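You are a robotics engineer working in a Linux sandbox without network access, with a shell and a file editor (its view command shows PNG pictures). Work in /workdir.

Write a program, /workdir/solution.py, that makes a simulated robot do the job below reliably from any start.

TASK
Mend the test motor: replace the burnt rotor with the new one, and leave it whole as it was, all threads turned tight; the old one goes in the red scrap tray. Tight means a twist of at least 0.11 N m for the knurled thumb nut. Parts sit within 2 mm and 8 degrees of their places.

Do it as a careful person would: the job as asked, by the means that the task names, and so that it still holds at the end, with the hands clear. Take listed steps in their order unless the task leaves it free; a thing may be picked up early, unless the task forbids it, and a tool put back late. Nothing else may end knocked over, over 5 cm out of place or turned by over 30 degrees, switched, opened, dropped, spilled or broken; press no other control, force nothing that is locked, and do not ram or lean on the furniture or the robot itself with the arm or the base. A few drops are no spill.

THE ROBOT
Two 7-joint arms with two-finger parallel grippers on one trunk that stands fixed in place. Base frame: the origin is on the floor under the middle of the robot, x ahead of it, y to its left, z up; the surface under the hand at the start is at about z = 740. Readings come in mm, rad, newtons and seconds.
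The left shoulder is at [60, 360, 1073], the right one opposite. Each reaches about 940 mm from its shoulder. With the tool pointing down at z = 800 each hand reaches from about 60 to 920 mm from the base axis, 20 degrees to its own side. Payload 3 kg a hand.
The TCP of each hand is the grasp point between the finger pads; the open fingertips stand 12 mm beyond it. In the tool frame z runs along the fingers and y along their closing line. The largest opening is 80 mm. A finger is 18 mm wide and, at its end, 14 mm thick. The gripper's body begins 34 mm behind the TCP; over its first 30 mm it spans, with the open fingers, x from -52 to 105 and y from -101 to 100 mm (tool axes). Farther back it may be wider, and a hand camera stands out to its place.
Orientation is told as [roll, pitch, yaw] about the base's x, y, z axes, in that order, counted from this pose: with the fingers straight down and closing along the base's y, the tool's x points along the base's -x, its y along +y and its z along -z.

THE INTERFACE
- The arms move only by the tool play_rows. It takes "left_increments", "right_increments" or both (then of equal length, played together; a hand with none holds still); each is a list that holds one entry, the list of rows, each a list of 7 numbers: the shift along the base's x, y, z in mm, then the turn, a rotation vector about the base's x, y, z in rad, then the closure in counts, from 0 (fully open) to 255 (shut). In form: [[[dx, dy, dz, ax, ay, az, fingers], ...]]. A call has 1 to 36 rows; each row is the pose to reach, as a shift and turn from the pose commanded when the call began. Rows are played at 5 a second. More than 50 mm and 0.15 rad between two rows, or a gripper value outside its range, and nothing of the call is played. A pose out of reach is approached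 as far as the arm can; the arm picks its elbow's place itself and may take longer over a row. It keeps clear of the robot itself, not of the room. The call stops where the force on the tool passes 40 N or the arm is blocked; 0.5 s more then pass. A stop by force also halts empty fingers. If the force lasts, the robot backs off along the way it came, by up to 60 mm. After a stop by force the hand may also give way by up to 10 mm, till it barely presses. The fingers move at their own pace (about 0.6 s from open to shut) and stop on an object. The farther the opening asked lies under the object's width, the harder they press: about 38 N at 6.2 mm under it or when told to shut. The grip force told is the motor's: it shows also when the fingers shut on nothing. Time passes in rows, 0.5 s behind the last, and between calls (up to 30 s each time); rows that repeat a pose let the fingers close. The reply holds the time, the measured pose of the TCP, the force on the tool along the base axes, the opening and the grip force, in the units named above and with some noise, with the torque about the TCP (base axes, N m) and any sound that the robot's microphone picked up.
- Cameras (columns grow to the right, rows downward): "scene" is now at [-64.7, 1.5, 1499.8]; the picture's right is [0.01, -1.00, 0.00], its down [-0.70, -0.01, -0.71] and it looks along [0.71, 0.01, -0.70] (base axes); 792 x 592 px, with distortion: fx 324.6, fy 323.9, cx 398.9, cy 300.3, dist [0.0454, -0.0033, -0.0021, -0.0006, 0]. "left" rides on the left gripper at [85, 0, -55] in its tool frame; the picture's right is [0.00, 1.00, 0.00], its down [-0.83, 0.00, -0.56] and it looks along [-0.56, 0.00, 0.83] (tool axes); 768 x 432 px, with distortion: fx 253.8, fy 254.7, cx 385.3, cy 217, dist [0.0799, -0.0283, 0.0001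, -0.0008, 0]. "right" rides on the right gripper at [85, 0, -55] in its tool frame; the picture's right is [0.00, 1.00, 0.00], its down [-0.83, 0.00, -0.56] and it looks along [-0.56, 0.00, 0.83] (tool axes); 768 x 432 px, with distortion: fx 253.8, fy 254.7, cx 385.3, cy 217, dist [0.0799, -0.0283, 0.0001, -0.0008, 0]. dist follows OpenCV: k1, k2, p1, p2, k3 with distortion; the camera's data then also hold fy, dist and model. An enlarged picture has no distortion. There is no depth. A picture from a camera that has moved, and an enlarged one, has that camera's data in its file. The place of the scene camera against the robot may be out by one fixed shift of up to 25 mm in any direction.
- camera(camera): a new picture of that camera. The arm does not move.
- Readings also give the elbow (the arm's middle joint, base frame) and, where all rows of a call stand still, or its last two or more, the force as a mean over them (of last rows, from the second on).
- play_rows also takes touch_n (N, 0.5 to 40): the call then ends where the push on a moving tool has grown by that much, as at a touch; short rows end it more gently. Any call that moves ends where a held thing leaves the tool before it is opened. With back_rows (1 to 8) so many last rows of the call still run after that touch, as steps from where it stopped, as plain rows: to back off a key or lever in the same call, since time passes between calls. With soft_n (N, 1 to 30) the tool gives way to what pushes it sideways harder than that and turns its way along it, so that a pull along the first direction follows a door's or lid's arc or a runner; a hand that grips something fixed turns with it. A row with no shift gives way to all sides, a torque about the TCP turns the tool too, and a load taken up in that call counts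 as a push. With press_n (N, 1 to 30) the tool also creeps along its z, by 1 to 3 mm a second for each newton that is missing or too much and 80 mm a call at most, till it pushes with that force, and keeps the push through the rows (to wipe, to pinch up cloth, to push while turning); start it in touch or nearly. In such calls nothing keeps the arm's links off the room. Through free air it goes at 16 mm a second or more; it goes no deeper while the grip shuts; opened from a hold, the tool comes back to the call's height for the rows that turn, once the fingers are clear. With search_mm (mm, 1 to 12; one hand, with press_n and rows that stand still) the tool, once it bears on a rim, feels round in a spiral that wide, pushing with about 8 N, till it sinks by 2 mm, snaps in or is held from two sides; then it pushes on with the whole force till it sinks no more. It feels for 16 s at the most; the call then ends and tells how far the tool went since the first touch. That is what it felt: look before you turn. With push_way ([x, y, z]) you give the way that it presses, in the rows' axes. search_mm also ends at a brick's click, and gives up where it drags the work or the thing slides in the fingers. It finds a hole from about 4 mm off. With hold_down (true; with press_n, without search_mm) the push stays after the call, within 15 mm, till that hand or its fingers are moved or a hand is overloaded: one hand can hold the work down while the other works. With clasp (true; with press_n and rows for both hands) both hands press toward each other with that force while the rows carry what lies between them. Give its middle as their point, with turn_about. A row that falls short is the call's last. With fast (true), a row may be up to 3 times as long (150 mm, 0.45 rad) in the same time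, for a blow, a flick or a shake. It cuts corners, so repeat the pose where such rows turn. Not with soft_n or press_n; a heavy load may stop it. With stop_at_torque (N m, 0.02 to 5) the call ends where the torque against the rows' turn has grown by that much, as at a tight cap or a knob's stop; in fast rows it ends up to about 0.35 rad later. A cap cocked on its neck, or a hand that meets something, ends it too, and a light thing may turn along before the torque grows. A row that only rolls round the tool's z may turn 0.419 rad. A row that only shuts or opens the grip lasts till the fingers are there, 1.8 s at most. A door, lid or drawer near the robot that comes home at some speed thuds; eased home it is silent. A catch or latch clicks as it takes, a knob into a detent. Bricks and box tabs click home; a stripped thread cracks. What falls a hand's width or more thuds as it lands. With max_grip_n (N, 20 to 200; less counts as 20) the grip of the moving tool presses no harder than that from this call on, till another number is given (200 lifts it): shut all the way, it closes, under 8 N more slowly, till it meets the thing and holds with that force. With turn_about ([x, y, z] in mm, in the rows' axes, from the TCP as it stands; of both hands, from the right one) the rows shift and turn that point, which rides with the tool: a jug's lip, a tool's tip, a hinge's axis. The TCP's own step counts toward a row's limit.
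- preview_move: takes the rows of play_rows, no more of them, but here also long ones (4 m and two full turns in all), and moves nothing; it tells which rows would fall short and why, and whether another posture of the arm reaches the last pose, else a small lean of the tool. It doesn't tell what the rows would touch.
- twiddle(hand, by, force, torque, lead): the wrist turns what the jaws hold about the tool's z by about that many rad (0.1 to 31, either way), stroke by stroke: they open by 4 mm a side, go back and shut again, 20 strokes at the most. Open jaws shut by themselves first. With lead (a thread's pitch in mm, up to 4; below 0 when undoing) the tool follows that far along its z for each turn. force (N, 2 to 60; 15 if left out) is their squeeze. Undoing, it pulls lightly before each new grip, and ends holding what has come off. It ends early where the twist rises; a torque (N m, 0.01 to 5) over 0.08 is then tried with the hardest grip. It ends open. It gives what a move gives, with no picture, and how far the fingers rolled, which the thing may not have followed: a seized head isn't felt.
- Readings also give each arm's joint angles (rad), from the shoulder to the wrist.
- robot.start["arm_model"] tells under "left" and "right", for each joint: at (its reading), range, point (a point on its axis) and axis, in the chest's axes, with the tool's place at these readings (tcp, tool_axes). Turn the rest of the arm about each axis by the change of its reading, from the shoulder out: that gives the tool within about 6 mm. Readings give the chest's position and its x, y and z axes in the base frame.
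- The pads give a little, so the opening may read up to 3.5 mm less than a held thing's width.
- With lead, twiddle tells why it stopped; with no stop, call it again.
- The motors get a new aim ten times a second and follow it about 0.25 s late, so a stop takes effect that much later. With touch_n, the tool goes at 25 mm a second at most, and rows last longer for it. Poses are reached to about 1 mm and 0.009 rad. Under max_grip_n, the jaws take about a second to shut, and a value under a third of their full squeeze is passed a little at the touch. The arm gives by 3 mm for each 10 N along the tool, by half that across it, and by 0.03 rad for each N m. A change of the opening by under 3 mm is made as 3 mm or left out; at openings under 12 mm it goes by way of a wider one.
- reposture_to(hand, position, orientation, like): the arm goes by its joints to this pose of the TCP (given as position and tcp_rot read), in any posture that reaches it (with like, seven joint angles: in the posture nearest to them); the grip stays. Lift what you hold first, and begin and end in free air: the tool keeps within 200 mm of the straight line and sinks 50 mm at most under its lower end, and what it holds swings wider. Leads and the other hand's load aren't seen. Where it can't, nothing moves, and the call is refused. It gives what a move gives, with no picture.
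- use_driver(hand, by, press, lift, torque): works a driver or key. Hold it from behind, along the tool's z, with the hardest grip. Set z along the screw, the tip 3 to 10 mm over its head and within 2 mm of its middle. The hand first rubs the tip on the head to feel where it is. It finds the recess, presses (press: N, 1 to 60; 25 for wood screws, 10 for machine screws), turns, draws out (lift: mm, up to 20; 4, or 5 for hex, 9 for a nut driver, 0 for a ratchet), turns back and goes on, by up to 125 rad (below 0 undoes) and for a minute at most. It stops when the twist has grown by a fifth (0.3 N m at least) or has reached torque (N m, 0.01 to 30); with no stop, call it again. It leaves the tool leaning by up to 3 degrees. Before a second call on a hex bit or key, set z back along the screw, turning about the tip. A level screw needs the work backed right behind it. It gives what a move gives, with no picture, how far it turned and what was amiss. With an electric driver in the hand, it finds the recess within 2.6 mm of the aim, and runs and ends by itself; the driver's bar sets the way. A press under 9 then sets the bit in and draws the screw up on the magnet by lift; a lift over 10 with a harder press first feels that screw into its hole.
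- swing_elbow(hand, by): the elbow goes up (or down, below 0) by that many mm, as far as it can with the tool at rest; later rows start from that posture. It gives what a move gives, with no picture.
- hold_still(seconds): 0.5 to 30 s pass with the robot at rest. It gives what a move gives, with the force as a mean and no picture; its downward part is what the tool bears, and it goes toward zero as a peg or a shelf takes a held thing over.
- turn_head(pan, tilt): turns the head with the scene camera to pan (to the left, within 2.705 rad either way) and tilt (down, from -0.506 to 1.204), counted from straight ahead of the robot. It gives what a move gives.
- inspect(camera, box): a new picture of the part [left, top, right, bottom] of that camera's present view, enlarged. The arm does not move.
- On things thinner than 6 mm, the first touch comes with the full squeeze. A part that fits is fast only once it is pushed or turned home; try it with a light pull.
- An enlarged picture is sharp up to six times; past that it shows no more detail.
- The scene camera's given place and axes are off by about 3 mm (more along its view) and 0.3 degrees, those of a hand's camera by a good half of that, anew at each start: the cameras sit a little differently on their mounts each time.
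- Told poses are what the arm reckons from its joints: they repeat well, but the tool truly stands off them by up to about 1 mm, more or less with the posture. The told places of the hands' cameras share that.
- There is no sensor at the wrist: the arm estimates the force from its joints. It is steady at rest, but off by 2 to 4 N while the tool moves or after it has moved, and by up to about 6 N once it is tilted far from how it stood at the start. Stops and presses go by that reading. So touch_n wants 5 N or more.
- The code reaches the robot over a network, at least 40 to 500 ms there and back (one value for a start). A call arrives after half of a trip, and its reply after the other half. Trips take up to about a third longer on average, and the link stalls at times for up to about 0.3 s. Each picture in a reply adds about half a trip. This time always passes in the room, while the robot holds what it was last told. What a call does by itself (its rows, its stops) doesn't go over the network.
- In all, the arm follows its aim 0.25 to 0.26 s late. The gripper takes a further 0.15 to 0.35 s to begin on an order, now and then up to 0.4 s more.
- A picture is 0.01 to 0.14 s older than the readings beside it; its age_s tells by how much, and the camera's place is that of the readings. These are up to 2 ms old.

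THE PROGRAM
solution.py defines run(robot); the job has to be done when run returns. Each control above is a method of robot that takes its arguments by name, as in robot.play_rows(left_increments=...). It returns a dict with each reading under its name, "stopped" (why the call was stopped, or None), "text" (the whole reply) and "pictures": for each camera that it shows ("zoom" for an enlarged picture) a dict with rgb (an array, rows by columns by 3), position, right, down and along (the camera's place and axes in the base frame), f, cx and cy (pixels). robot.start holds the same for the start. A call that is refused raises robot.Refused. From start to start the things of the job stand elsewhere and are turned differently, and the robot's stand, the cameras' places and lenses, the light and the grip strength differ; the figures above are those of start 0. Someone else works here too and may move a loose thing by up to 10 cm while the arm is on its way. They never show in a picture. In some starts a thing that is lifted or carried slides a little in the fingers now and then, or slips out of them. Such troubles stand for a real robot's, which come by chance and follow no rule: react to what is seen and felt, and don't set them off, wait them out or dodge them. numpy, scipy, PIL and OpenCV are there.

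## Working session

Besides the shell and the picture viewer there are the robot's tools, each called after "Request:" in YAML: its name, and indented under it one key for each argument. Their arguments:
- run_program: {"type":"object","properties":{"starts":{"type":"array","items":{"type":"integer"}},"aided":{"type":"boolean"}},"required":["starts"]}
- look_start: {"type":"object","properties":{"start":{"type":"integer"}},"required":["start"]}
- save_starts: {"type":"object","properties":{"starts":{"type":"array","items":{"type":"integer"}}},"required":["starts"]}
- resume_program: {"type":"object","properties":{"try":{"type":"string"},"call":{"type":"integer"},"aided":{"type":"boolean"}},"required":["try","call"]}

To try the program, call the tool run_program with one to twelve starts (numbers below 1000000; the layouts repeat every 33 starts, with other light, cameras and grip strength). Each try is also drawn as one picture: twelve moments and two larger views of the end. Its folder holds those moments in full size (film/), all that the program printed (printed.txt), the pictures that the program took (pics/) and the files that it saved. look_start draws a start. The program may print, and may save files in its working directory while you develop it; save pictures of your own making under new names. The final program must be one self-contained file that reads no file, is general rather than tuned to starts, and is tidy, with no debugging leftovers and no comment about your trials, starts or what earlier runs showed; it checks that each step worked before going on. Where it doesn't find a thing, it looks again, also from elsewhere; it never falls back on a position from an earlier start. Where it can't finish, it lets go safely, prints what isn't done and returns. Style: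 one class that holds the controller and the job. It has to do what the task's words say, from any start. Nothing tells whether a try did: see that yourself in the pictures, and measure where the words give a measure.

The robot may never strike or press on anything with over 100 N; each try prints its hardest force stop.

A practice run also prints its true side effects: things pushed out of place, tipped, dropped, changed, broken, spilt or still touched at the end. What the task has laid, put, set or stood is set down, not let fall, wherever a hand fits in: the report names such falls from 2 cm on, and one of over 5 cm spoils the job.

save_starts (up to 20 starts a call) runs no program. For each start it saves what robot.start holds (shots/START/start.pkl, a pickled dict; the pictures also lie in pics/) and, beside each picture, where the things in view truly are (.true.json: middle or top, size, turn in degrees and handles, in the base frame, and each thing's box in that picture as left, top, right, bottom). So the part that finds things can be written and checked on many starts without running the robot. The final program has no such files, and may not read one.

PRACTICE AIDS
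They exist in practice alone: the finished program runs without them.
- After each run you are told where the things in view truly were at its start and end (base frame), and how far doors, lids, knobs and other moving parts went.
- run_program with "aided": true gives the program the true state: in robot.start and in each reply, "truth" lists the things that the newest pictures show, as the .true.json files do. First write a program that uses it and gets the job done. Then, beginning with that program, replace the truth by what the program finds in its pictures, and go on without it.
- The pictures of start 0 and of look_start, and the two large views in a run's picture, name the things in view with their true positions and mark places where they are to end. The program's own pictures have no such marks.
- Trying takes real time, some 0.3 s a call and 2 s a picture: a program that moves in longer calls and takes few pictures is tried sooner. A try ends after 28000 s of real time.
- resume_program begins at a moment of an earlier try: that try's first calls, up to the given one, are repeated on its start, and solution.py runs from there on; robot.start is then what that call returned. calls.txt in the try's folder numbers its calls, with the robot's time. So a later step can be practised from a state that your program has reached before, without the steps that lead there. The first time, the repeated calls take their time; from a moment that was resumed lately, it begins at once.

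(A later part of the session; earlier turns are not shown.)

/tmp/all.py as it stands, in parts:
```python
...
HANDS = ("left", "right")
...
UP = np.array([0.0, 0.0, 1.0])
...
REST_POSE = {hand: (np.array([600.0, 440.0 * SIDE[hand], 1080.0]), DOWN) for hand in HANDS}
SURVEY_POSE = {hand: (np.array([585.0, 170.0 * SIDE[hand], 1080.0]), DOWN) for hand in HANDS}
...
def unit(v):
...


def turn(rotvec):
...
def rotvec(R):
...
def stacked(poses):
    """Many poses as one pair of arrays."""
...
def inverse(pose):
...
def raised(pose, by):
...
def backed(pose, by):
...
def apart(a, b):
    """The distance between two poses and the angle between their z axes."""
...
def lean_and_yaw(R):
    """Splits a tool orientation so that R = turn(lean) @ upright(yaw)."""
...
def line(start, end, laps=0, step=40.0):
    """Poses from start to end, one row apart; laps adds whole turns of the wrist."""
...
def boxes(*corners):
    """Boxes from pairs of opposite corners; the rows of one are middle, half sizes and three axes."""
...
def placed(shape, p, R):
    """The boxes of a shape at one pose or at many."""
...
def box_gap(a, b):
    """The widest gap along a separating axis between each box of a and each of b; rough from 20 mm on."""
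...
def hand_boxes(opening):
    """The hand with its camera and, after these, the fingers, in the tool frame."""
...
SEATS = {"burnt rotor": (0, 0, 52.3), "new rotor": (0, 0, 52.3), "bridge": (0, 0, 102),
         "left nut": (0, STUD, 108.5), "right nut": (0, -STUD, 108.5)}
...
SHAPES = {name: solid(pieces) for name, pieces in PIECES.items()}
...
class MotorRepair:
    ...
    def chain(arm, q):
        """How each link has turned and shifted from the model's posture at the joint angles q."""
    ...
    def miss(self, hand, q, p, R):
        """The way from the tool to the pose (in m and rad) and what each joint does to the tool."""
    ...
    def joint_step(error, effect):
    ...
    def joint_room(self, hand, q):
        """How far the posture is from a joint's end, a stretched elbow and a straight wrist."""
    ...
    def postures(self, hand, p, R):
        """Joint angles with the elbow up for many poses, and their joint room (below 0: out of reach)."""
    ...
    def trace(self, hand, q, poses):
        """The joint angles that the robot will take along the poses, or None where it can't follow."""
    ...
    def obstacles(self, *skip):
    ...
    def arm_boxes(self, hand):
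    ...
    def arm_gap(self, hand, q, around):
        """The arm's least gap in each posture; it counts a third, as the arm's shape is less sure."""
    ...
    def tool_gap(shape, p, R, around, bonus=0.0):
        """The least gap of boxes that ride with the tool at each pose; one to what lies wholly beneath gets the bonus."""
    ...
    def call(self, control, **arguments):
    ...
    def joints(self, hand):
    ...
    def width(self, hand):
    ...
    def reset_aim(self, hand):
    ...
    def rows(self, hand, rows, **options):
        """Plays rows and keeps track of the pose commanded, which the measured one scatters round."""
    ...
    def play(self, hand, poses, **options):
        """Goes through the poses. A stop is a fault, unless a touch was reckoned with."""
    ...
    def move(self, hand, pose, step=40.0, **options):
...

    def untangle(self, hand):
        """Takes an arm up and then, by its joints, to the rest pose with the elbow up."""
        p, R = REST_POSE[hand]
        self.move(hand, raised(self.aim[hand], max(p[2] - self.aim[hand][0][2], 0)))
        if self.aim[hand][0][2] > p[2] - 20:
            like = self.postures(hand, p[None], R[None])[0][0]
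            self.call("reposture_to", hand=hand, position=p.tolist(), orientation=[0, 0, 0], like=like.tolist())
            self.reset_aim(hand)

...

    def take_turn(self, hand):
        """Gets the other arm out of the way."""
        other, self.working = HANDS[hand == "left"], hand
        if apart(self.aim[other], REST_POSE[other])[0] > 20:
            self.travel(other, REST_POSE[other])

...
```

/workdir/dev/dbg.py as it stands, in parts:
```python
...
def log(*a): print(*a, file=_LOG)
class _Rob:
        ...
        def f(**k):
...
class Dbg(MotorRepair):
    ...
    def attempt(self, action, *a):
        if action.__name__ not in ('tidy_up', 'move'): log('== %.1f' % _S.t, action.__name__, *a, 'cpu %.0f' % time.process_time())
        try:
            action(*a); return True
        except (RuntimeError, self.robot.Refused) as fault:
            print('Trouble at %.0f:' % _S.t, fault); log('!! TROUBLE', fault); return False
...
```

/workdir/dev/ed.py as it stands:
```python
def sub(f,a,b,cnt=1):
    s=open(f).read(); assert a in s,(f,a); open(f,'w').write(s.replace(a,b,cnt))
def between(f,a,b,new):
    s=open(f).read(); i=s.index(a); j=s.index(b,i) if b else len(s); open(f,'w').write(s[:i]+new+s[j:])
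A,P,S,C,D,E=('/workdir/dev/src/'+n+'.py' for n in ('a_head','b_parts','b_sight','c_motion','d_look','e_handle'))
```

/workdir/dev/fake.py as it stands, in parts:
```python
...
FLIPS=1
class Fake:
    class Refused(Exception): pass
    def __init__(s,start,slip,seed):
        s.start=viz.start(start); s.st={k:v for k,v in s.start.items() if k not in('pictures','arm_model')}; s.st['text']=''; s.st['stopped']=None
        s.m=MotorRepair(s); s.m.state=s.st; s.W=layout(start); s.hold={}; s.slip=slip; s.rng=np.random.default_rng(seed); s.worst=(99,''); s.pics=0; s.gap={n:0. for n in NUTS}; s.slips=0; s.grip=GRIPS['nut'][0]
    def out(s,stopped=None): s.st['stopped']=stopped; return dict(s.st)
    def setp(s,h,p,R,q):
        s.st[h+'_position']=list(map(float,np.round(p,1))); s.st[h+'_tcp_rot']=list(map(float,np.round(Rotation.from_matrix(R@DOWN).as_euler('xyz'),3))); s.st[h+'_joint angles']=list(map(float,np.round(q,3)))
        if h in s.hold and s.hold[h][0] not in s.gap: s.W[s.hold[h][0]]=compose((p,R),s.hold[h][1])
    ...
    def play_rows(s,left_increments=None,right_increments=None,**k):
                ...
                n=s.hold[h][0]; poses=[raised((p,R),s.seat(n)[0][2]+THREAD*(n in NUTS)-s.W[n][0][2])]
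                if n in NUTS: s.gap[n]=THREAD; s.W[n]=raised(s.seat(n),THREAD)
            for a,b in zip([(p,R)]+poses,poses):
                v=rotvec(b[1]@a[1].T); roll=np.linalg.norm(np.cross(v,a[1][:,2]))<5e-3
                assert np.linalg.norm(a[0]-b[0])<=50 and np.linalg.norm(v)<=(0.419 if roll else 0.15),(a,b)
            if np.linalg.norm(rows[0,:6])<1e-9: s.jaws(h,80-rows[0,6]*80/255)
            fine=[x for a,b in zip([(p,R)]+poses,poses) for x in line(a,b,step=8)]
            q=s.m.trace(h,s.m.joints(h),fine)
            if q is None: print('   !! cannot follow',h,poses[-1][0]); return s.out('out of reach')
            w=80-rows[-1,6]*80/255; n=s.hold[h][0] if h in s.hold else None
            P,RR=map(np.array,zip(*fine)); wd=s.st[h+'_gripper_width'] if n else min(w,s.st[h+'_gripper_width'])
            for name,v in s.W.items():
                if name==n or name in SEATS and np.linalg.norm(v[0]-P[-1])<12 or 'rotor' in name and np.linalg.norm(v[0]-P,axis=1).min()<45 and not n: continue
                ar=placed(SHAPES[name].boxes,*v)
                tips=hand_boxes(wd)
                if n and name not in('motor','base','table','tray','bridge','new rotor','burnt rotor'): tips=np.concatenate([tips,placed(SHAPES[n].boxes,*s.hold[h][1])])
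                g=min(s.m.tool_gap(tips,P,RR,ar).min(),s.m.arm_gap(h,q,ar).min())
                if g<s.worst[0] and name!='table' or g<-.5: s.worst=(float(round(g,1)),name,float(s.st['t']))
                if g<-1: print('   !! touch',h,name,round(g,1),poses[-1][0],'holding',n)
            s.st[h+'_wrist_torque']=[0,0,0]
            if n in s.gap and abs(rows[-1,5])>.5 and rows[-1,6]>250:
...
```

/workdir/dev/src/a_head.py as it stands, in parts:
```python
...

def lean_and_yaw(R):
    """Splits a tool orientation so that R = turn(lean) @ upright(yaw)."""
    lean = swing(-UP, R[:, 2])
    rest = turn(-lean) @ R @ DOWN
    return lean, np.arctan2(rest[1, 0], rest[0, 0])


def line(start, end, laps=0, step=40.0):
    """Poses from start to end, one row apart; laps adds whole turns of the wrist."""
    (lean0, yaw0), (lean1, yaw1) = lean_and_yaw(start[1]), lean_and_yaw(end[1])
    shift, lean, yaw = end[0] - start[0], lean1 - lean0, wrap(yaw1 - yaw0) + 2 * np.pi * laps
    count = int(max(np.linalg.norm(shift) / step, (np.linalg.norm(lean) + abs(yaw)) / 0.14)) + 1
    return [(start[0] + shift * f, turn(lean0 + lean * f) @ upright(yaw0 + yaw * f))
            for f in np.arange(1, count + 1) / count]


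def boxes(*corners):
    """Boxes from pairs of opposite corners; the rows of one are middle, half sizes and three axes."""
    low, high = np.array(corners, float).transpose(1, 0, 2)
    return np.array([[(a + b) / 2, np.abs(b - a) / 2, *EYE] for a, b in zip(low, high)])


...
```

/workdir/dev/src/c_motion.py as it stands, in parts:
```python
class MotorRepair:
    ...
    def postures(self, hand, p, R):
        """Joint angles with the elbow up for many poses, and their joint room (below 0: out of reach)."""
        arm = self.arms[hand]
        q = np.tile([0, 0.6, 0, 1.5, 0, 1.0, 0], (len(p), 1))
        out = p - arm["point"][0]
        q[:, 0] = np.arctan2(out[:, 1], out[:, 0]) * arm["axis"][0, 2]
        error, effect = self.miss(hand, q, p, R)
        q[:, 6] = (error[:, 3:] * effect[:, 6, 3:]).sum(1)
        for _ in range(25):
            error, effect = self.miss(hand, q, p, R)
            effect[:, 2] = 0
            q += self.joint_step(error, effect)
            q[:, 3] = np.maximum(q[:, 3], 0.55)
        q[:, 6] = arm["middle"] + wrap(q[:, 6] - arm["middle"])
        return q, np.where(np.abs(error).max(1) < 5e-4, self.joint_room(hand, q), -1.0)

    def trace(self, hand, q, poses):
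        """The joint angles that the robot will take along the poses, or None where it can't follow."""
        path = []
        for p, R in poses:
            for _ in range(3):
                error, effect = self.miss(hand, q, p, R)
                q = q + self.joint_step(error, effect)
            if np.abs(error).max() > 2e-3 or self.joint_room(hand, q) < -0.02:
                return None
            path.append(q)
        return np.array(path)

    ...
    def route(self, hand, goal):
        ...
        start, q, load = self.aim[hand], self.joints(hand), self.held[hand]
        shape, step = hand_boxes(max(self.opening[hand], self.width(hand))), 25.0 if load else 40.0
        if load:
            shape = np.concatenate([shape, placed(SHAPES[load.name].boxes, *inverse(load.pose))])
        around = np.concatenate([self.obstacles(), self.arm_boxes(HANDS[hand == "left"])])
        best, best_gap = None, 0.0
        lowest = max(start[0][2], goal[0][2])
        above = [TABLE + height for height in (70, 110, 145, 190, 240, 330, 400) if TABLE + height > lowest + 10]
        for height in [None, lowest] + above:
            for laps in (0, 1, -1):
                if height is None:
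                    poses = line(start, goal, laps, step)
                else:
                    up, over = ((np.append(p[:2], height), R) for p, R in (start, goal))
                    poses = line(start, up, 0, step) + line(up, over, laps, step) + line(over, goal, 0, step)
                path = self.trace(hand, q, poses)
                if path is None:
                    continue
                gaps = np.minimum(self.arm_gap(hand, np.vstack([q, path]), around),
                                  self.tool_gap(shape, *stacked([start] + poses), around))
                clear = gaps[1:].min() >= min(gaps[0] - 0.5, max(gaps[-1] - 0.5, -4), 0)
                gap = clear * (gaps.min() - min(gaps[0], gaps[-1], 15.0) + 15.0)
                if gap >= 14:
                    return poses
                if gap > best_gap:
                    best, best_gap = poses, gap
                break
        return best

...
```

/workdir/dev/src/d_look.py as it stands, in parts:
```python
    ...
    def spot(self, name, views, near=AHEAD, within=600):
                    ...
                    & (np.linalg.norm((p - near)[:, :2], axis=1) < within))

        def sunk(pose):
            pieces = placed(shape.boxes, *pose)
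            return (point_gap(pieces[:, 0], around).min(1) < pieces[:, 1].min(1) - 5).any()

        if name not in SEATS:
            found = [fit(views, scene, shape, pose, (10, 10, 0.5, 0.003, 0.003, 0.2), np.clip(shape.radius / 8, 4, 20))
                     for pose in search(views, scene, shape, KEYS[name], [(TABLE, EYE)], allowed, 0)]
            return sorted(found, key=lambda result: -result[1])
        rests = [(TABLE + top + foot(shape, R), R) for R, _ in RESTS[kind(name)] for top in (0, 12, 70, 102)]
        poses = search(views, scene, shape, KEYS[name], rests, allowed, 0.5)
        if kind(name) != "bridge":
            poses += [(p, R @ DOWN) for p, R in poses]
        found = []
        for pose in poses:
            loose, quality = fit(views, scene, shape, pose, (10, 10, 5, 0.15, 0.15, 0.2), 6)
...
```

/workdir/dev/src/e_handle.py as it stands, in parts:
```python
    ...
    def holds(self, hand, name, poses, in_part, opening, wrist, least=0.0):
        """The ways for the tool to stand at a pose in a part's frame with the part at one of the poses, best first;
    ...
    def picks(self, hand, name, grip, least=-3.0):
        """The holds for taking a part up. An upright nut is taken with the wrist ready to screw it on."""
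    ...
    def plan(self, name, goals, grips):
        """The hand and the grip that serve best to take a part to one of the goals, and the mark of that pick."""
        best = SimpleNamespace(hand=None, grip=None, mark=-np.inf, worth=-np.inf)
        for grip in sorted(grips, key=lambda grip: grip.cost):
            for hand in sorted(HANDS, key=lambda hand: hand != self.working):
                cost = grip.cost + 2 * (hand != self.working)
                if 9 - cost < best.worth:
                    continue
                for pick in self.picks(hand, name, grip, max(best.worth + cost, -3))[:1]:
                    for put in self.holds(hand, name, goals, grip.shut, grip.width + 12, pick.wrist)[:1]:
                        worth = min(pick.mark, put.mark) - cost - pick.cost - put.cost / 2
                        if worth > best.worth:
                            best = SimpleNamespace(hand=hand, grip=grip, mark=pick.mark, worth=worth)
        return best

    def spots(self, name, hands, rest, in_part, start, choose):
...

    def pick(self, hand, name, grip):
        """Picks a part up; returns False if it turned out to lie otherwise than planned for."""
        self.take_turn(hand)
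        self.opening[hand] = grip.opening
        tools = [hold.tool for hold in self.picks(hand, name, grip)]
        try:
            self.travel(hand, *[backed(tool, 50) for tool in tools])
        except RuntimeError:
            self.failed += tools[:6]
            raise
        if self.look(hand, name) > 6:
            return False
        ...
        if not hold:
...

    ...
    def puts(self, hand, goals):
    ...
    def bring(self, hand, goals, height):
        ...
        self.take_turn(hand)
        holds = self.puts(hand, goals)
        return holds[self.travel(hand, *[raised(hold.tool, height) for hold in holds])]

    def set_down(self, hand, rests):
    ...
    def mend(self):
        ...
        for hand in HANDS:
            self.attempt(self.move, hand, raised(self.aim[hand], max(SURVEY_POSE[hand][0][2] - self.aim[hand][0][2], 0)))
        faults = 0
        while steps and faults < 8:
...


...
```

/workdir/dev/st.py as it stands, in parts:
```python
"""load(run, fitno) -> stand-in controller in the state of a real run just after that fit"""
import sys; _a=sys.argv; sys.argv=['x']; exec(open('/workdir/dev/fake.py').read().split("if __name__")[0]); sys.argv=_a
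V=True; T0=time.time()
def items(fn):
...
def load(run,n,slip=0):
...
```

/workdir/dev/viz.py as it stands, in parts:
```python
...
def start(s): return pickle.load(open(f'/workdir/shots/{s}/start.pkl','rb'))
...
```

```bash
cd /workdir/dev; export OMP_NUM_THREADS=1; (timeout 90 python -u fake.py -v -s 0.15 -r 3 2 > /tmp/o1 2>&1 &); timeout 90 python -u fake.py -v -s 0.15 -r 3 11 > /tmp/o2 2>&1; sleep 1; cut -c1-200 /tmp/o1 | head -50; echo; cut -c1-200 /tmp/o2 | head -60
```

```text
== start 2
  set right left nut [ 659.8 -269.9  746.5] t 97 1
   ** slipped right nut [ 610.9 -146.1  749.1] [1. 0. 0.]
Trouble: the right nut has slipped from the fingers
  pick right bridge cost 0.0 [720.4 -20.3 842. ] [0. 0. 1.] mark [10.9] t 188 3
  set right bridge [ 750.2 -300.4  771.8] t 209 3
  pick right burnt rotor cost 0.0 [720.  -20.2 792.6] [0. 0. 1.] mark [2.7] t 209 4
  set right burnt rotor [724.8 207.4 757.4] t 231 4
  pick right new rotor cost 3.7 [ 758.  -125.5  756.1] [-1.  -0.2 -0.1] mark [12.0] t 231 6
   !! touch right holder -1.4 [ 757.8 -126.7  761.3] holding new rotor
   ** slipped new rotor [ 667.7 -391.   754.1] [1. 0. 0.]
Trouble: the new rotor has slipped from the fingers
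  pick right new rotor cost 1.0 [ 667.8 -391.1  753.9] [ 0.9 -0.5  0. ] mark [11.9] t 262 7
  set right new rotor [ 630.5 -390.1  753.9] t 277 7
  pick right new rotor cost 0.0 [ 630.5 -390.1  753.9] [ 0.5 -0.9  0. ] mark [11.1] t 277 7
  pick right bridge cost 0.0 [ 750.2 -300.4  771.8] [0. 0. 1.] mark [12.0] t 302 7
  pick right left nut cost 0.0 [ 659.8 -269.9  746.5] [0. 0. 1.] mark [11.9] t 326 8

== start 11
  set right left nut [ 690.  -210.   746.8] t 101 1
  set right right nut [ 720.  -270.3  746.4] t 188 2
  pick right bridge cost 0.0 [719.9 -70.1 841.8] [0. 0. 1.] mark [10.9] t 188 3
  set right bridge [ 809.5 -330.3  771.7] t 211 3
  pick right burnt rotor cost 0.0 [719.8 -70.2 792.2] [0. 0. 1.] mark [2.7] t 211 4
  set right burnt rotor [725.2 158.2 757.1] t 233 4
  pick right new rotor cost 3.8 [ 883.4 -168.6  754.4] [0.2 1.  0. ] mark [11.0] t 233 6
  set right new rotor [ 690.5 -389.8  754.1] t 255 7
  pick right new rotor cost 0.0 [ 690.5 -389.8  754.1] [-0.9 -0.5  0. ] mark [11.1] t 255 7
  pick right bridge cost 0.0 [ 809.5 -330.3  771.7] [0. 0. 1.] mark [12.0] t 297 7
  pick right left nut cost 0.0 [ 690.  -210.   746.8] [0. 0. 1.] mark [12.0] t 318 7
  pick right right nut cost 0.0 [ 720.  -270.3  746.4] [0. 0. 1.] mark [12.0] t 447 8
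   ** slipped right nut [ 797.8 -138.3  746.5] [ 0.  0. -1.]
Trouble: the right nut has slipped from the fingers
  pick right right nut cost 1.0 [ 797.7 -138.5  746.5] [-0. -0. -1.] mark [4.0] t 467 14
   reposture right
Trouble: the right arm finds no clear way
  set right right nut [ 689.8 -299.7  748.3] t 488 15
  pick right right nut cost 1.0 [ 689.8 -299.7  748.3] [-0.5 -0.9  0. ] mark [7.7] t 488 16
  set right right nut [ 719.8 -269.6  746.5] t 510 16
  pick right right nut cost 0.0 [ 719.8 -269.6  746.5] [0. 0. 1.] mark [12.0] t 510 17
   !! cannot follow right [ 681.9 -291.7 1080. ]
Trouble: the right arm was stopped: out of reach
   !! cannot follow right [ 681.9 -291.7 1080. ]
Trouble: the right arm was stopped: out of reach
   !! cannot follow right [ 681.9 -291.7 1080. ]
Trouble: the right arm was stopped: out of reach
   !! cannot follow right [ 681.9 -291.7  947.1]
Trouble: the right arm was stopped: out of reach
   !! cannot follow right [ 681.9 -291.7  947.1]
Trouble: the right arm was stopped: out of reach
   !! cannot follow right [ 681.9 -291.7  947.1]
Trouble: the right arm was stopped: out of reach
   !! cannot follow right [ 681.9 -291.7  947.1]
Trouble: the right arm was stopped: out of reach
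Not done: tighten the right nut
    11 FAILED sim 515 cpu 18 pics 44 slips 1 worst (0.3, 'left nut', 22.0)
```

```bash
cd /workdir/dev; export OMP_NUM_THREADS=1; sed -i "s/if q is None: print('   !! cannot follow',h,poses\[-1\]\[0\]);/if q is None: print('   !! cannot follow',h,poses[-1][0],'q',np.round(s.m.joints(h),2).tolist());/" fake.py; timeout 90 python -u fake.py -v -s 0.15 -r 3 11 2>&1 | grep -m2 'cannot'; python - <<'E'
import viz,numpy as np
print(np.array(viz.start(11)['arm_model']['right']['range']))
E
```

```text
   !! cannot follow right [ 681.9 -291.7 1080. ] q [-0.11, 0.56, 0.22, 2.02, 2.29, 0.34, 0.44]
   !! cannot follow right [ 681.9 -291.7 1080. ] q [-0.14, 0.47, 0.27, 2.06, 2.2, 0.29, 0.55]
[[-2.86234  2.86234]
 [-1.72788  1.72788]
 [-2.86234  2.86234]
 [ 0.10472  3.03687]
 [-2.86234  2.86234]
 [-0.57596  3.12414]
 [-3.64774  2.07694]]
```

```bash
cd /workdir/dev; export OMP_NUM_THREADS=1; cat > t11.py <<'E'
import sys; sys.argv=['x']
exec(open('fake.py').read().split("if __name__")[0])
V=False
class B(Blind):
    def route(self,hand,goal):
        r=super().route(hand,goal)
        if r is None and F.st['t']>505:
            start,q=self.aim[hand],self.joints(hand)
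            print('no route',start[0],np.round(start[1][:,2],2).tolist(),'->',goal[0],np.round(q,2).tolist())
            for laps in (0,1,-1):
                poses=line(start,goal,laps); qq=q.copy()
                for k,(p,R) in enumerate(poses):
                    for _ in range(3):
                        e,ef=self.miss(hand,qq,p,R); qq=qq+self.joint_step(e,ef)
                    if abs(e).max()>2e-3 or self.joint_room(hand,qq)<-.02: print('  laps',laps,'fail at',k,len(poses),np.round(qq,2).tolist(),abs(e).max()); break
                else: print('  laps',laps,'ok')
            B.n+=1
            if B.n>3: sys.exit()
        return r
B.n=0
F=Fake(11,.15,311); T0=time.time(); B(F).mend()
E
python t11.py 2>&1 | tail -20
```

```text
   ** slipped right nut [ 797.8 -138.3  746.5] [ 0.  0. -1.]
Trouble: the right nut has slipped from the fingers
   reposture right
Trouble: the right arm finds no clear way
no route [ 681.9 -291.7  787.1] [0.66, 0.38, -0.64] -> [ 719.8 -269.6  805. ] [-0.09, 0.65, 0.19, 1.98, 2.35, 0.38, 0.36]
  laps 0 fail at 1 9 [-0.14, 0.7, 0.34, 1.88, 2.01, 0.08, 0.74] 0.0008041718581473531
  laps 1 fail at 15 50 [0.28, 0.67, -0.1, 1.94, 1.73, 0.23, -0.75] 5.302055775007165e-07
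  laps -1 fail at 3 53 [-0.21, 0.69, 0.34, 1.92, 2.31, 0.23, 0.83] 8.001684545139063e-07
no route [ 681.9 -291.7  787.1] [0.66, 0.38, -0.64] -> [ 719.8 -269.6  805. ] [-0.09, 0.65, 0.19, 1.98, 2.35, 0.38, 0.36]
  laps 0 fail at 1 10 [-0.14, 0.7, 0.33, 1.89, 2.07, 0.1, 0.72] 0.0004411369253508545
  laps 1 fail at 13 48 [0.24, 0.66, -0.06, 1.93, 1.8, 0.23, -0.6] 4.4944984024901466e-07
  laps -1 fail at 4 55 [-0.24, 0.7, 0.38, 1.91, 2.31, 0.19, 0.94] 7.832269987706907e-07
no route [ 681.9 -291.7  787.1] [0.66, 0.38, -0.64] -> [ 719.8 -269.6  805. ] [-0.09, 0.65, 0.19, 1.98, 2.35, 0.38, 0.36]
  laps 0 fail at 1 12 [-0.13, 0.69, 0.3, 1.9, 2.15, 0.15, 0.68] 0.00014370137444978984
  laps 1 fail at 11 46 [0.21, 0.66, -0.03, 1.93, 1.88, 0.23, -0.45] 3.4834940306250634e-07
  laps -1 fail at 4 57 [-0.24, 0.7, 0.38, 1.91, 2.31, 0.2, 0.94] 6.731806821987577e-07
no route [ 681.9 -291.7  787.1] [0.66, 0.38, -0.64] -> [ 719.8 -269.6  805. ] [-0.09, 0.65, 0.19, 1.98, 2.35, 0.38, 0.36]
  laps 0 fail at 1 14 [-0.13, 0.69, 0.29, 1.91, 2.19, 0.18, 0.65] 6.0272779762099e-05
  laps 1 fail at 10 44 [0.18, 0.66, -0.01, 1.93, 1.91, 0.22, -0.36] 2.840489534011795e-07
  laps -1 fail at 4 59 [-0.24, 0.7, 0.38, 1.91, 2.31, 0.2, 0.93] 5.825440872098739e-07
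```

```bash
cd /workdir/dev; export OMP_NUM_THREADS=1; cat > t12.py <<'E'
import glob,pickle,numpy as np,re
for d in sorted(glob.glob('/workdir/runs/0[12][6789]_start*')):
    try: f=open(d+'/log.pkl','rb')
    except: continue
    m=(0,0,0)
    while 1:
        try: n,c,k,l=pickle.load(f)
        except EOFError: break
        for h in('left','right'):
            q=l[h+'_joint angles']
            if abs(q[4])>abs(m[0]): m=(q[4],q[5],l['t'])
    if abs(m[0])>1.2: print(d[-12:],m)
E
python t12.py
```

```text
s/016_start0 (1.283, 0.668, 1358.5)
s/016_start1 (1.56, 0.569, 342.6)
s/016_start2 (2.128, 0.522, 344.5)
s/016_start4 (2.234, 0.585, 305.3)Traceback (most recent call last):
  File "/workdir/dev/t12.py", line 7, in <module>
    try: n,c,k,l=pickle.load(f)
         ^^^^^^^
ValueError: not enough values to unpack (expected 4, got 3)
```

```bash
cd /workdir/dev; export OMP_NUM_THREADS=1; sed -i "s/try: n,c,k,l=pickle.load(f)/try: l=pickle.load(f)[-1]/" t12.py; python t12.py; ls /workdir/runs | wc -l
```

```text
s/016_start0 (1.283, 0.668, 1358.5)
s/016_start1 (1.56, 0.569, 342.6)
s/016_start2 (2.128, 0.522, 344.5)
s/016_start4 (2.234, 0.585, 305.3)
s/019_start0 (2.07, 0.522, 294.1)
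s/019_start1 (1.567, 0.848, 328.3)
s/019_start4 (2.278, 0.564, 336.4)
s/019_start6 (-1.538, 1.541, 537.6)
/026_start11 (1.979, 0.387, 385.5)
/026_start12 (1.438, 0.944, 297.9)
/026_start14 (1.48, 0.463, 309.8)
/026_start17 (1.386, 0.855, 427.6)
s/026_start2 (2.115, 0.487, 351.1)
s/026_start8 (1.396, 0.527, 320.1)
s/026_start9 (1.237, 0.674, 452.2)
/027_start19 (1.278, 0.548, 339.9)
/027_start23 (2.046, 0.546, 310.3)
/027_start24 (-2.382, 0.524, 362.8)
/028_start13 (1.257, 0.705, 740.2)
/028_start22 (1.719, 0.442, 319.8)
/028_start24 (-2.384, 0.522, 312.0)
/028_start27 (1.571, 0.632, 300.6)
/028_start57 (-2.365, 0.506, 424.6)
/029_start22 (-2.389, 0.667, 742.6)
81
```

```bash
cd /workdir/dev; export OMP_NUM_THREADS=1; python - <<'E'
from ed import *
between(C,'    def untangle(self, hand):','    def take_turn(self, hand):','''    def unroll(self, hand):
        """Rolls the forearm back towards its middle, which takes the tool round the straight wrist."""
        arm = self.arms[hand]
        for _ in range(3):
            q = self.joints(hand)
            roll = np.clip(np.clip(q[4], -0.8, 0.8) - q[4], -0.7, 0.7)
            axes = self.chain(arm, q + (0, 0, 0, 0, roll, max(0.6 - q[5], 0), -roll))[0][6] @ arm["tool"]
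            if abs(roll) > 0.1:
                self.play(hand, self.route(hand, (self.aim[hand][0] + UP * 20, axes)) or [])

    def back_off(self, hand):
        """Goes to the rest pose or, if there is no clear way to it, up."""
        self.play(hand, self.route(hand, REST_POSE[hand]) or line(self.aim[hand], raised(self.aim[hand], 40)))

    def rise(self, hand):
        self.move(hand, raised(self.aim[hand], max(REST_POSE[hand][0][2] - self.aim[hand][0][2], 0)))

    def untangle(self, hand):
        """Takes an arm up and then, by its joints, to the rest pose with the elbow up."""
        p, R = REST_POSE[hand]
        self.attempt(self.rise, hand)
        if self.aim[hand][0][2] > p[2] - 60:
            like = self.postures(hand, p[None], R[None])[0][0]
            self.call("reposture_to", hand=hand, position=p.tolist(), orientation=[0, 0, 0], like=like.tolist())
            self.reset_aim(hand)

    def travel(self, hand, *goals):
        """Goes through free air to the first of the poses that it finds a way to, and returns its number."""
        for way_out in (self.unroll, self.back_off, self.untangle, None):
            if abs(self.joints(hand)[2]) > 0.35:
                self.call("swing_elbow", hand=hand, by=300)
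            for number, goal in enumerate(goals[:6]):
                poses = self.route(hand, goal)
                if poses:
                    self.play(hand, poses)
                    return number
            if way_out:
                way_out(hand)
        raise RuntimeError("the %s arm finds no clear way" % hand)

''')
sub(E,'''            self.attempt(self.move, hand, raised(self.aim[hand], max(SURVEY_POSE[hand][0][2] - self.aim[hand][0][2], 0)))
''','''            self.attempt(self.rise, hand)
''')
E
sed -i "s/('tidy_up', 'move')/('tidy_up', 'rise')/" dbg.py
timeout 120 python -u fake.py -v -s 0.15 -r 3 11 2>&1 | tail -12
```

```text
  set right right nut [ 689.8 -299.7  748.3] t 488 13
  pick right right nut cost 1.0 [ 689.8 -299.7  748.3] [-0.5 -0.9  0. ] mark [7.7] t 488 14
  set right right nut [ 719.8 -269.6  746.5] t 510 14
  pick right right nut cost 0.0 [ 719.8 -269.6  746.5] [0. 0. 1.] mark [12.0] t 510 14
   ** slipped right nut [656.4 -91.8 749.1] [1. 0. 0.]
Trouble: the right nut has slipped from the fingers
   !! cannot follow right [654.5 -92.3 780.4] q [0.25, 0.77, 0.26, 1.87, 0.31, 0.24, 0.13]
   !! touch right right nut -7.9 [ 652.6 -172.2  780.4] holding None
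   !! touch right right nut -7.8 [ 654.3 -110.6  780.4] holding None
   !! touch right right nut -2.4 [ 633.7 -177.3  761.6] holding None
   !! touch right right nut -2.4 [ 649.7 -117.8  761.6] holding None
   !! cannot follow right [654.8 -92.3 780.4] q [0.24, 0.77, 0.28, 1.87, 0.28, 0.24, 0.15]
```

```bash
cd /workdir/dev; export OMP_NUM_THREADS=1; python - <<'E'
from ed import *
F='/workdir/dev/fake.py'
sub(F,"s.m=MotorRepair(s);","s.m=Loose(s);")
sub(F,"class Fake:","class Loose(MotorRepair):\n    def joint_room(self,hand,q):\n        low,high=self.arms[hand]['range'].T\n        return np.minimum(np.minimum(q-low,high-q).min(-1),np.minimum(q[...,3]-.45,q[...,5]-.1))\nclass Fake:")
sub(F,"            for name,v in s.W.items():\n                if name==n or","""            if 'touch_n' in k and not n and abs(rows[-1,2])<1 and np.linalg.norm(rows[-1,:2])>2:
                for name in SEATS:
                    for pp in P:
                        while box_gap(placed(hand_boxes(wd),pp,R),placed(SHAPES[name].boxes,*s.W[name])).min()<0: s.W[name]=(s.W[name][0]+unit(rows[-1,:3]*[1,1,0]),s.W[name][1])
                if V: print('  sweep',h,P[0],P[-1])
            for name,v in s.W.items():
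                if name==n or""")
E
(timeout 400 python -u fake.py -s 0.15 -r 3 2 3 4 5 6 7 > /tmp/o1 2>&1 &); timeout 400 python -u fake.py -s 0.15 -r 3 11 12 13 14 15 16 > /tmp/o2 2>&1; sleep 5; grep -v 'slipped' /tmp/o1 | cut -c1-160 | head -50; echo; grep -v slipped /tmp/o2 | cut -c1-160 | head -60
```

```text
== start 2
   !! touch right holder -1.4 [ 757.8 -126.7  761.3] holding new rotor
The motor is mended.
    2 OK sim 650 cpu 34 pics 50 slips 2 worst (-1.4, 'holder', 242.1)
== start 3
   !! touch right bridge -3.3 [ 649.8 -276.2  756.4] holding None
The motor is mended.
    3 OK sim 706 cpu 24 pics 53 slips 2 worst (-3.3, 'bridge', 400.8)
== start 4
The motor is mended.
    4 OK sim 600 cpu 11 pics 43 slips 1 worst (0.3, 'left nut', 411.4)
== start 5
   reposture left
Trouble: the left arm finds no clear way
   reposture left
Trouble: the left arm finds no clear way
   reposture left
Trouble: the left arm finds no clear way
   reposture left
Trouble: the left arm finds no clear way
   reposture left
Trouble: the left arm finds no clear way
   reposture left
Trouble: the left arm finds no clear way
   reposture left
Trouble: the left arm finds no clear way
   reposture left
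Trouble: the left arm finds no clear way
Not done: put on the bridge, tighten the left nut, tighten the right nut
    5 FAILED sim 387 cpu 42 pics 34 slips 2 worst (0.7, 'motor', 290.6)
== start 6
The motor is mended.
    6 OK sim 604 cpu 10 pics 39 slips 0 worst (0.1, 'left nut', 360.7)
== start 7
   reposture left
Trouble: the left arm finds no clear way
   reposture left
Trouble: the left arm finds no clear way
Trouble: the right nut lies where no hand can take it
Trouble: the right nut lies where no hand can take it
Trouble: the right nut lies where no hand can take it
Trouble: the right nut lies where no hand can take it
Trouble: the right nut lies where no hand can take it
Trouble: the right nut lies where no hand can take it
Not done: tighten the right nut
    7 FAILED sim 832 cpu 130 pics 99 slips 5 worst (0.2, 'right nut', 772.6)

== start 11
   reposture right
Trouble: the right arm finds no clear way
The motor is mended.
    11 OK sim 865 cpu 94 pics 76 slips 3 worst (0.1, 'right nut', 667.0)
== start 12
The motor is mended.
    12 OK sim 588 cpu 10 pics 40 slips 1 worst (0.4, 'right nut', 537.9)
== start 13
The motor is mended.
    13 OK sim 578 cpu 10 pics 40 slips 1 worst (0.2, 'left nut', 399.7)
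== start 14
The motor is mended.
    14 OK sim 822 cpu 54 pics 71 slips 5 worst (0.3, 'right nut', 711.4)
== start 15
The motor is mended.
    15 OK sim 595 cpu 9 pics 39 slips 0 worst (0.2, 'left nut', 424.0)
== start 16
```

```bash
cd /workdir/dev; export OMP_NUM_THREADS=1; pkill -f fake.py; cat > t11.py <<'E'
import sys; ST,SEED,TT=map(int,sys.argv[1:4]); sys.argv=['x']
exec(open('fake.py').read().split("if __name__")[0])
V=True
class B(Blind):
    def travel(self,hand,*goals):
        try: return super().travel(hand,*goals)
        except RuntimeError:
            import traceback; print([f.name for f in traceback.extract_stack()][-6:-1],len(goals),'held',self.held[hand] and self.held[hand].name)
            pickle.dump(dict(things=self.things,goals=goals,st=dict(self.state),held=self.held,opening=self.opening,hand=hand),open('/tmp/tr.pkl','wb'))
            start,q=self.aim[hand],self.joints(hand); load=self.held[hand]
            shape=hand_boxes(max(self.opening[hand], self.width(hand)))
            if load: shape=np.concatenate([shape, placed(SHAPES[load.name].boxes, *inverse(load.pose))])
            around = np.concatenate([self.obstacles(), self.arm_boxes(HANDS[hand == "left"])])
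            for goal in goals[:3]:
              print('goal',goal[0],np.round(goal[1][:,2],2).tolist(),np.round(self.postures(hand,goal[0][None],goal[1][None])[0],2).tolist())
              for laps in (0,1,-1):
                over=(np.append(goal[0][:2],1080),goal[1]); poses=line(start,over,laps)+line(over,goal); qq=q.copy(); path=[]
                for k,(p,R) in enumerate(poses):
                    for _ in range(3):
                        e,ef=self.miss(hand,qq,p,R); qq=qq+self.joint_step(e,ef)
                    path.append(qq)
                    if abs(e).max()>2e-3 or self.joint_room(hand,qq)<-.02: print('  laps',laps,'fail at',k,len(poses),np.round(qq,2).tolist(),abs(e).max()); break
                else: print('  laps',laps,'ok',self.arm_gap(hand,np.array(path),around)[-12:],self.tool_gap(shape,*stacked(poses),around)[-12:])
            B.n+=1
            if B.n>=TT: sys.exit()
            raise
B.n=0
F=Fake(ST,.15,ST+100*SEED); T0=time.time(); B(F).mend()
E
(python t11.py 5 3 1 > /tmp/o1 2>&1 &) ; python t11.py 7 3 1 > /tmp/o2 2>&1; sleep 3; tail -22 /tmp/o1 | cut -c1-220; echo;  tail -20 /tmp/o2 | cut -c1-220
```

```text
   ** slipped left nut [853.  323.2 746.5] [ 0.  0. -1.]
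['unscrew', 'put_aside', 'set_down', 'set_down', 'bring'] 64 held None
goal [840. 300. 785.] [0.0, 0.0, -1.0] [[0.08, 1.17, 0.0, 0.95, -0.0, 1.03, -3.06]]
  laps 0 fail at 7 16 [0.1, 1.08, -0.12, 0.36, 0.11, 1.71, -3.08] 0.010005982401367419
  laps 1 fail at 38 53 [0.36, 1.09, -0.86, 0.62, 0.74, 1.61, 2.21] 6.297705397969366e-06
  laps -1 fail at 4 53 [0.09, 1.1, -0.02, 0.98, 0.02, 1.06, -3.77] 9.289968249959201e-08
goal [840. 300. 785.] [0.0, 0.0, -1.0] [[0.08, 1.17, 0.0, 0.95, -0.0, 1.03, -2.8]]
  laps 0 fail at 7 16 [0.11, 1.08, -0.16, 0.35, 0.14, 1.71, -2.83] 0.01002167589116516
  laps 1 fail at 38 55 [0.39, 1.08, -0.87, 0.68, 0.74, 1.58, 2.18] 1.59629738482181e-06
  laps -1 fail at 4 52 [0.09, 1.1, -0.02, 0.98, 0.02, 1.06, -3.76] 9.520308333321737e-08
goal [840. 300. 785.] [0.0, 0.0, -1.0] [[0.08, 1.17, 0.0, 0.95, -0.0, 1.03, -3.33]]
  laps 0 fail at 7 16 [0.1, 1.08, -0.09, 0.36, 0.08, 1.71, -3.34] 0.00999048745892719
  laps 1 fail at 38 52 [0.33, 1.1, -0.84, 0.56, 0.73, 1.64, 2.12] 2.201252111967733e-05
  laps -1 fail at 4 55 [0.09, 1.11, -0.02, 0.98, 0.02, 1.06, -3.77] 8.653244003653526e-08

   ** slipped left nut [830.4 203.8 749.1] [1. 0. 0.]
['unscrew', 'put_aside', 'set_down', 'set_down', 'bring'] 64 held None
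goal [810. 180. 785.] [0.0, 0.0, -1.0] [[0.24, 1.11, 0.0, 1.06, 0.0, 0.97, -1.6]]
  laps 0 ok [54.3 55.9 55.2 49.2 55.2 55.8 54.2 51.1 46.7 39.4 29.8 20. ] [110.1 138.9 175.8 212.7 175.8 139.  110.1  73.3  61.4  45.5  25.9  23.7]
  laps 1 fail at 28 53 [0.7, 1.05, -0.93, 0.99, 0.78, 1.41, 2.17] 1.0083155166284996e-07
  laps -1 fail at 14 53 [0.22, 0.94, 0.02, 1.11, -0.02, 1.1, -3.68] 6.52716988724933e-08
goal [810. 180. 785.] [0.0, 0.0, -1.0] [[0.24, 1.11, 0.0, 1.06, 0.0, 0.97, -1.6]]
  laps 0 ok [54.3 55.9 55.2 49.2 55.2 55.8 54.2 51.1 46.7 39.4 29.8 20. ] [110.1 138.9 175.8 212.7 175.8 139.  110.1  73.3  61.4  45.5  25.9  23.7]
  laps 1 fail at 28 53 [0.7, 1.05, -0.93, 0.99, 0.78, 1.41, 2.17] 1.0083155189022363e-07
  laps -1 fail at 14 53 [0.22, 0.94, 0.02, 1.11, -0.02, 1.1, -3.68] 6.527169875880645e-08
goal [810. 150. 785.] [0.0, 0.0, -1.0] [[0.27, 1.15, 0.0, 0.99, 0.0, 1.01, -1.56]]
  laps 0 fail at 7 16 [0.36, 1.02, -0.31, 0.48, 0.27, 1.66, -1.61] 0.006067229460616318
  laps 1 fail at 28 53 [0.7, 1.07, -0.91, 0.94, 0.78, 1.42, 2.21] 1.368313321563619e-07
  laps -1 fail at 14 53 [0.24, 0.95, 0.02, 1.08, -0.02, 1.11, -3.67] 7.030820495401713e-08
```

```bash
cd /workdir/dev; export OMP_NUM_THREADS=1; sed -i "s/        except RuntimeError:/        except RuntimeError as ex:\n            if 'clear way' not in str(ex): raise/" t11.py
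(python t11.py 5 3 1 > /tmp/o1 2>&1 &) ; python t11.py 7 3 1 > /tmp/o2 2>&1; sleep 3; tail -18 /tmp/o1 | cut -c1-220; echo;  tail -18 /tmp/o2 | cut -c1-220
```

```text
Trouble: the bridge has slipped from the fingers
  pick left bridge cost 2.0 [817.   67.8 743. ] [ 0.  0. -1.] mark [6.3] t 322 16
  set left bridge [840.1 480.3 742.9] t 352 17
  pick left bridge cost 2.0 [840.1 480.3 742.9] [-0. -0. -1.] mark [12.0] t 352 28
   reposture left
['take_to_fit', 'take', 'set_down', 'set_down', 'bring'] 3 held bridge
goal [597.3 480.  793.4] [0.84, -0.0, -0.54] [[-0.26, 0.48, 0.0, 2.32, 2.79, 0.68, 0.13]]
  laps 0 fail at 18 38 [0.09, -0.2, -0.27, 2.51, 0.28, 0.21, -2.43] 5.99078947998229e-06
  laps 1 fail at 19 38 [-0.18, -0.19, 0.03, 2.51, 0.54, 0.19, 1.45] 1.386917650553321e-06
  laps -1 fail at 27 83 [0.01, -0.16, -0.2, 2.35, 0.06, 0.58, -3.75] 6.200399881877688e-07
goal [657.3 480.  793.4] [0.84, -0.0, -0.54] [[-0.22, 0.59, 0.0, 2.12, 2.8, 0.58, 0.17]]
  laps 0 fail at 19 38 [0.03, -0.08, -0.18, 2.39, 0.44, 0.19, -2.65] 2.6282802316362378e-05
  laps 1 fail at 19 38 [-0.18, -0.08, 0.03, 2.39, 0.49, 0.2, 1.5] 8.218874839480358e-07
  laps -1 fail at 27 83 [-0.04, -0.1, -0.13, 2.28, 0.09, 0.59, -3.76] 7.529703216297472e-07
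goal [627.3 480.  793.4] [0.84, -0.0, -0.54] [[-0.24, 0.53, 0.0, 2.22, 2.8, 0.63, 0.15]]
  laps 0 fail at 18 38 [0.05, -0.14, -0.22, 2.45, 0.33, 0.22, -2.46] 1.2897481428496176e-05
  laps 1 fail at 19 38 [-0.18, -0.13, 0.03, 2.45, 0.52, 0.19, 1.47] 1.0852476389148435e-06
  laps -1 fail at 27 83 [-0.01, -0.13, -0.16, 2.32, 0.08, 0.59, -3.76] 6.970014133943799e-07

  pick left left nut cost 1.0 [830.2 204.1 749. ] [-0.9  0.4  0. ] mark [11.5] t 370 12
  set left left nut [810.1 450.1 748.9] t 390 13
  pick left left nut cost 1.0 [810.1 450.1 748.9] [-0.5  0.9  0. ] mark [11.5] t 390 13
  set left left nut [779.7 480.3 746.3] t 410 13
  pick left left nut cost 0.0 [779.7 480.3 746.3] [0. 0. 1.] mark [12.0] t 410 14
   ** slipped left nut [761.4 164.1 746.5] [ 0.  0. -1.]
Trouble: the left nut has slipped from the fingers
  pick left left nut cost 1.0 [761.3 163.9 746.7] [-0. -0. -1.] mark [5.4] t 431 22
  set left left nut [600.5 389.9 746.6] t 448 22
  pick left left nut cost 1.0 [600.5 389.9 746.6] [-0. -0. -1.] mark [10.0] t 448 27
  set left left nut [599.8 480.1 749.1] t 468 27
  pick left left nut cost 1.0 [599.8 480.1 749.1] [-0.9 -0.5  0. ] mark [6.2] t 468 28
   reposture left
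['start_thread', 'take_to_fit', 'take', 'pick', 'pick'] 1 held None
goal [562.1 458.1 788.3] [0.66, 0.39, -0.64] [[-0.15, 0.43, 0.0, 2.38, -2.61, 0.58, -0.21]]
  laps 0 fail at 21 33 [-0.27, -0.29, 0.01, 2.57, -1.06, 0.21, -1.58] 2.4173327310233027e-06
  laps 1 fail at 18 41 [-0.37, -0.25, 0.21, 2.48, -0.29, 0.45, 2.19] 2.402394740904341e-06
  laps -1 fail at 29 78 [0.03, -0.21, -0.17, 2.38, -0.3, 0.63, -3.75] 2.7211967226361164e-07
```

```bash
cd /workdir/dev; export OMP_NUM_THREADS=1; cp -r src bak/src_030; grep -n "line(" src/*.py | grep -v outline; python - <<'E'
from ed import *
between(A,'def line(','def boxes(','''def line(start, end, step=40.0):
    """Poses from start to end, one row apart."""
    shift, spin = end[0] - start[0], rotvec(end[1] @ start[1].T)
    count = int(max(np.linalg.norm(shift) / step, np.linalg.norm(spin) / 0.14)) + 1
    return [(start[0] + shift * f, turn(spin * f) @ start[1]) for f in np.arange(1, count + 1) / count]


''')
between(A,'def lean_and_yaw(','def line(','')
between(C,'    def unroll(self, hand):','    def back_off(self, hand):','')
sub(C,'(self.unroll, self.back_off,','(self.back_off,')
sub(C,'''        return q, np.where(np.abs(error).max(1) < 5e-4, self.joint_room(hand, q), -1.0)
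''','''        room = np.minimum(self.joint_room(hand, q), 2.6 - np.abs(q[:, 4]))
        return q, np.where(np.abs(error).max(1) < 5e-4, room, -1.0)

    def crossing(self, hand, start, end, step):
        """Poses on a straight line, along which the tool turns as it would if the joints moved evenly."""
        def axes(count):
            return self.chain(arm, np.linspace(*q, count + 1))[0][:, 6] @ arm["tool"]

        arm, q = self.arms[hand], self.postures(hand, *stacked([start, end]))[0]
        rough = axes(12)
        pace = 12 * np.linalg.norm(rotvec(rough[1:] @ rough[:-1].swapaxes(1, 2)), axis=1).max()
        count = int(max(apart(start, end)[0] / step, pace / 0.135)) + 1
        return list(zip(np.linspace(start[0], end[0], count + 1), axes(count)))[1:-1] + [end]
''')
between(C,'        for height in [None, lowest] + above:','        return best\n','''        for height in [None, lowest] + above:
            up, over = ((np.append(p[:2], height or p[2]), R) for p, R in (start, goal))
            if self.postures(hand, *stacked([up, over]))[1].min() == -1:
                continue
            poses = line(start, up, step) + self.crossing(hand, up, over, step) + line(over, goal, step)
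            path = self.trace(hand, q, poses)
            if path is None:
                continue
            gaps = np.minimum(self.arm_gap(hand, np.vstack([q, path]), around),
                              self.tool_gap(shape, *stacked([start] + poses), around))
            clear = gaps[1:].min() >= min(gaps[0] - 0.5, max(gaps[-1] - 0.5, -4), 0)
            gap = clear * (gaps.min() - min(gaps[0], gaps[-1], 15.0) + 15.0)
            if gap >= 14:
                return poses
            if gap > best_gap:
                best, best_gap = poses, gap
''')
E
```

```text
src/a_head.py:98:def line(start, end, laps=0, step=40.0):
src/c_motion.py:199:        self.play(hand, line(self.aim[hand], pose, step=step), **options)
src/c_motion.py:223:                    poses = line(start, goal, laps, step)
src/c_motion.py:226:                    poses = line(start, up, 0, step) + line(up, over, laps, step) + line(over, goal, 0, step)
src/c_motion.py:253:        self.play(hand, self.route(hand, REST_POSE[hand]) or line(self.aim[hand], raised(self.aim[hand], 40)))
```

```bash
cd /workdir/dev; export OMP_NUM_THREADS=1; python - <<'E'
from ed import *
between(C,'    def crossing(self','    def trace(self','''    def crossing(self, hand, start, end):
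        """Poses on a straight line at which the tool stands as it would if the joints moved evenly."""
        arm, q, last = self.arms[hand], self.joints(hand), self.postures(hand, *stacked([end]))[0][0]
        count = int(np.abs(last - q).max() / 0.7) + 2
        axes = self.chain(arm, np.linspace(q, last, count))[0][:, 6] @ arm["tool"]
        return [start, *list(zip(np.linspace(start[0], end[0], count), axes))[1:-1], end]

''')
between(C,'            if self.postures(hand, *stacked([up, over]))[1].min() == -1:','            path = self.trace(hand, q, poses)','''            corners = [start, *self.crossing(hand, up, over), goal]
            poses = [pose for a, b in zip(corners, corners[1:]) if sum(apart(a, b)) or a is up for pose in line(a, b, step)]
''')
sub(C,"if sum(apart(a, b)) or a is up for pose","for pose")
sub(C,"self.play(hand, line(self.aim[hand], pose, step=step), **options)","self.play(hand, line(self.aim[hand], pose, step), **options)")
sub(C,"like = self.postures(hand, p[None], R[None])[0][0]","like = self.postures(hand, *stacked([(p, R)]))[0][0]")
sub(C,"like = self.postures(hand, *stacked([(p, R)]))[0][0]","like = self.postures(hand, p[None], R[None])[0][0]")
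sub(E,'''        tools = [hold.tool for hold in self.picks(hand, name, grip)]
        try:
            self.travel(hand, *[backed(tool, 50) for tool in tools])
        except RuntimeError:
            self.failed += tools[:6]
            raise
''','''        self.approach(hand, self.picks(hand, name, grip), backed, 50)
''')
sub(E,'''    def pick(self, hand, name, grip):''','''    def approach(self, hand, holds, way, distance):
        """Goes to a pose that is backed or raised from the first hold that it finds a way to, and returns that hold."""
        try:
            return holds[self.travel(hand, *[way(hold.tool, distance) for hold in holds])]
        except RuntimeError:
            self.failed += [hold.tool for hold in holds[:6]]
            raise

    def pick(self, hand, name, grip):''')
sub(E,'''        holds = self.puts(hand, goals)
        return holds[self.travel(hand, *[raised(hold.tool, height) for hold in holds])]
''','''        return self.approach(hand, self.puts(hand, goals), raised, height)
''')
E
sed -n '/def route/,/return best/p' src/c_motion.py
```

```text
    def route(self, hand, goal):
        """The lowest way to the pose that is clear of everything, or None."""
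        start, q, load = self.aim[hand], self.joints(hand), self.held[hand]
        shape, step = hand_boxes(max(self.opening[hand], self.width(hand))), 25.0 if load else 40.0
        if load:
            shape = np.concatenate([shape, placed(SHAPES[load.name].boxes, *inverse(load.pose))])
        around = np.concatenate([self.obstacles(), self.arm_boxes(HANDS[hand == "left"])])
        best, best_gap = None, 0.0
        lowest = max(start[0][2], goal[0][2])
        above = [TABLE + height for height in (70, 110, 145, 190, 240, 330, 400) if TABLE + height > lowest + 10]
        for height in [None, lowest] + above:
            up, over = ((np.append(p[:2], height or p[2]), R) for p, R in (start, goal))
            corners = [start, *self.crossing(hand, up, over), goal]
            poses = [pose for a, b in zip(corners, corners[1:]) for pose in line(a, b, step)]
            path = self.trace(hand, q, poses)
            if path is None:
                continue
            gaps = np.minimum(self.arm_gap(hand, np.vstack([q, path]), around),
                              self.tool_gap(shape, *stacked([start] + poses), around))
            clear = gaps[1:].min() >= min(gaps[0] - 0.5, max(gaps[-1] - 0.5, -4), 0)
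            gap = clear * (gaps.min() - min(gaps[0], gaps[-1], 15.0) + 15.0)
            if gap >= 14:
                return poses
            if gap > best_gap:
                best, best_gap = poses, gap
        return best
```

```bash
cd /workdir/dev; export OMP_NUM_THREADS=1; (timeout 560 python -u fake.py -s 0.15 -r 3 5 7 2 3 4 8 9 10 17 18 19 20 > /tmp/o1 2>&1 &); timeout 560 python -u fake.py -s 0.15 -r 3 11 16 21 22 23 24 25 26 27 28 29 > /tmp/o2 2>&1; sleep 5; grep -v 'slipped\|== start\|is mended' /tmp/o1 | cut -c1-160 | uniq -c | head -50; echo; grep -v 'slipped\|== start\|is mended' /tmp/o2 | cut -c1-160 | uniq -c | head -60
```

```text
      1    !! touch right bridge -2.9 [ 684.6 -249.8  755.8] holding None
      1     5 OK sim 813 cpu 105 pics 68 slips 2 worst (-2.9, 'bridge', 446.0)
      1     7 OK sim 732 cpu 19 pics 57 slips 3 worst (0.4, 'right nut', 712.1)
      1    !! touch right holder -1.4 [ 757.8 -126.7  761.3] holding new rotor
      1     2 OK sim 655 cpu 40 pics 50 slips 2 worst (-1.4, 'holder', 244.0)
      1     3 OK sim 634 cpu 17 pics 43 slips 1 worst (0.3, 'left nut', 386.6)
      1     4 OK sim 606 cpu 12 pics 43 slips 1 worst (0.4, 'right nut', 555.6)
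      1    !! touch right bridge -2.9 [ 770.4 -294.3  755.5] holding None
      1     8 OK sim 810 cpu 65 pics 64 slips 4 worst (-2.9, 'bridge', 447.2)
      1     9 OK sim 637 cpu 16 pics 48 slips 3 worst (0.4, 'left nut', 456.7)
      1     10 OK sim 605 cpu 10 pics 39 slips 0 worst (-0.0, 'motor', 297.3)
      7 Trouble: the right nut lies where no hand can take it
      1 Not done: tighten the right nut
      1     17 FAILED sim 598 cpu 166 pics 71 slips 4 worst (0.5, 'left nut', 482.3)
      1     18 OK sim 727 cpu 21 pics 57 slips 3 worst (0.1, 'right nut', 614.3)
      1     19 OK sim 647 cpu 17 pics 46 slips 1 worst (0.2, 'left nut', 23.6)

      1    reposture right
      1 Trouble: the right arm finds no clear way
      1     11 OK sim 860 cpu 101 pics 76 slips 3 worst (0.1, 'right nut', 658.3)
```

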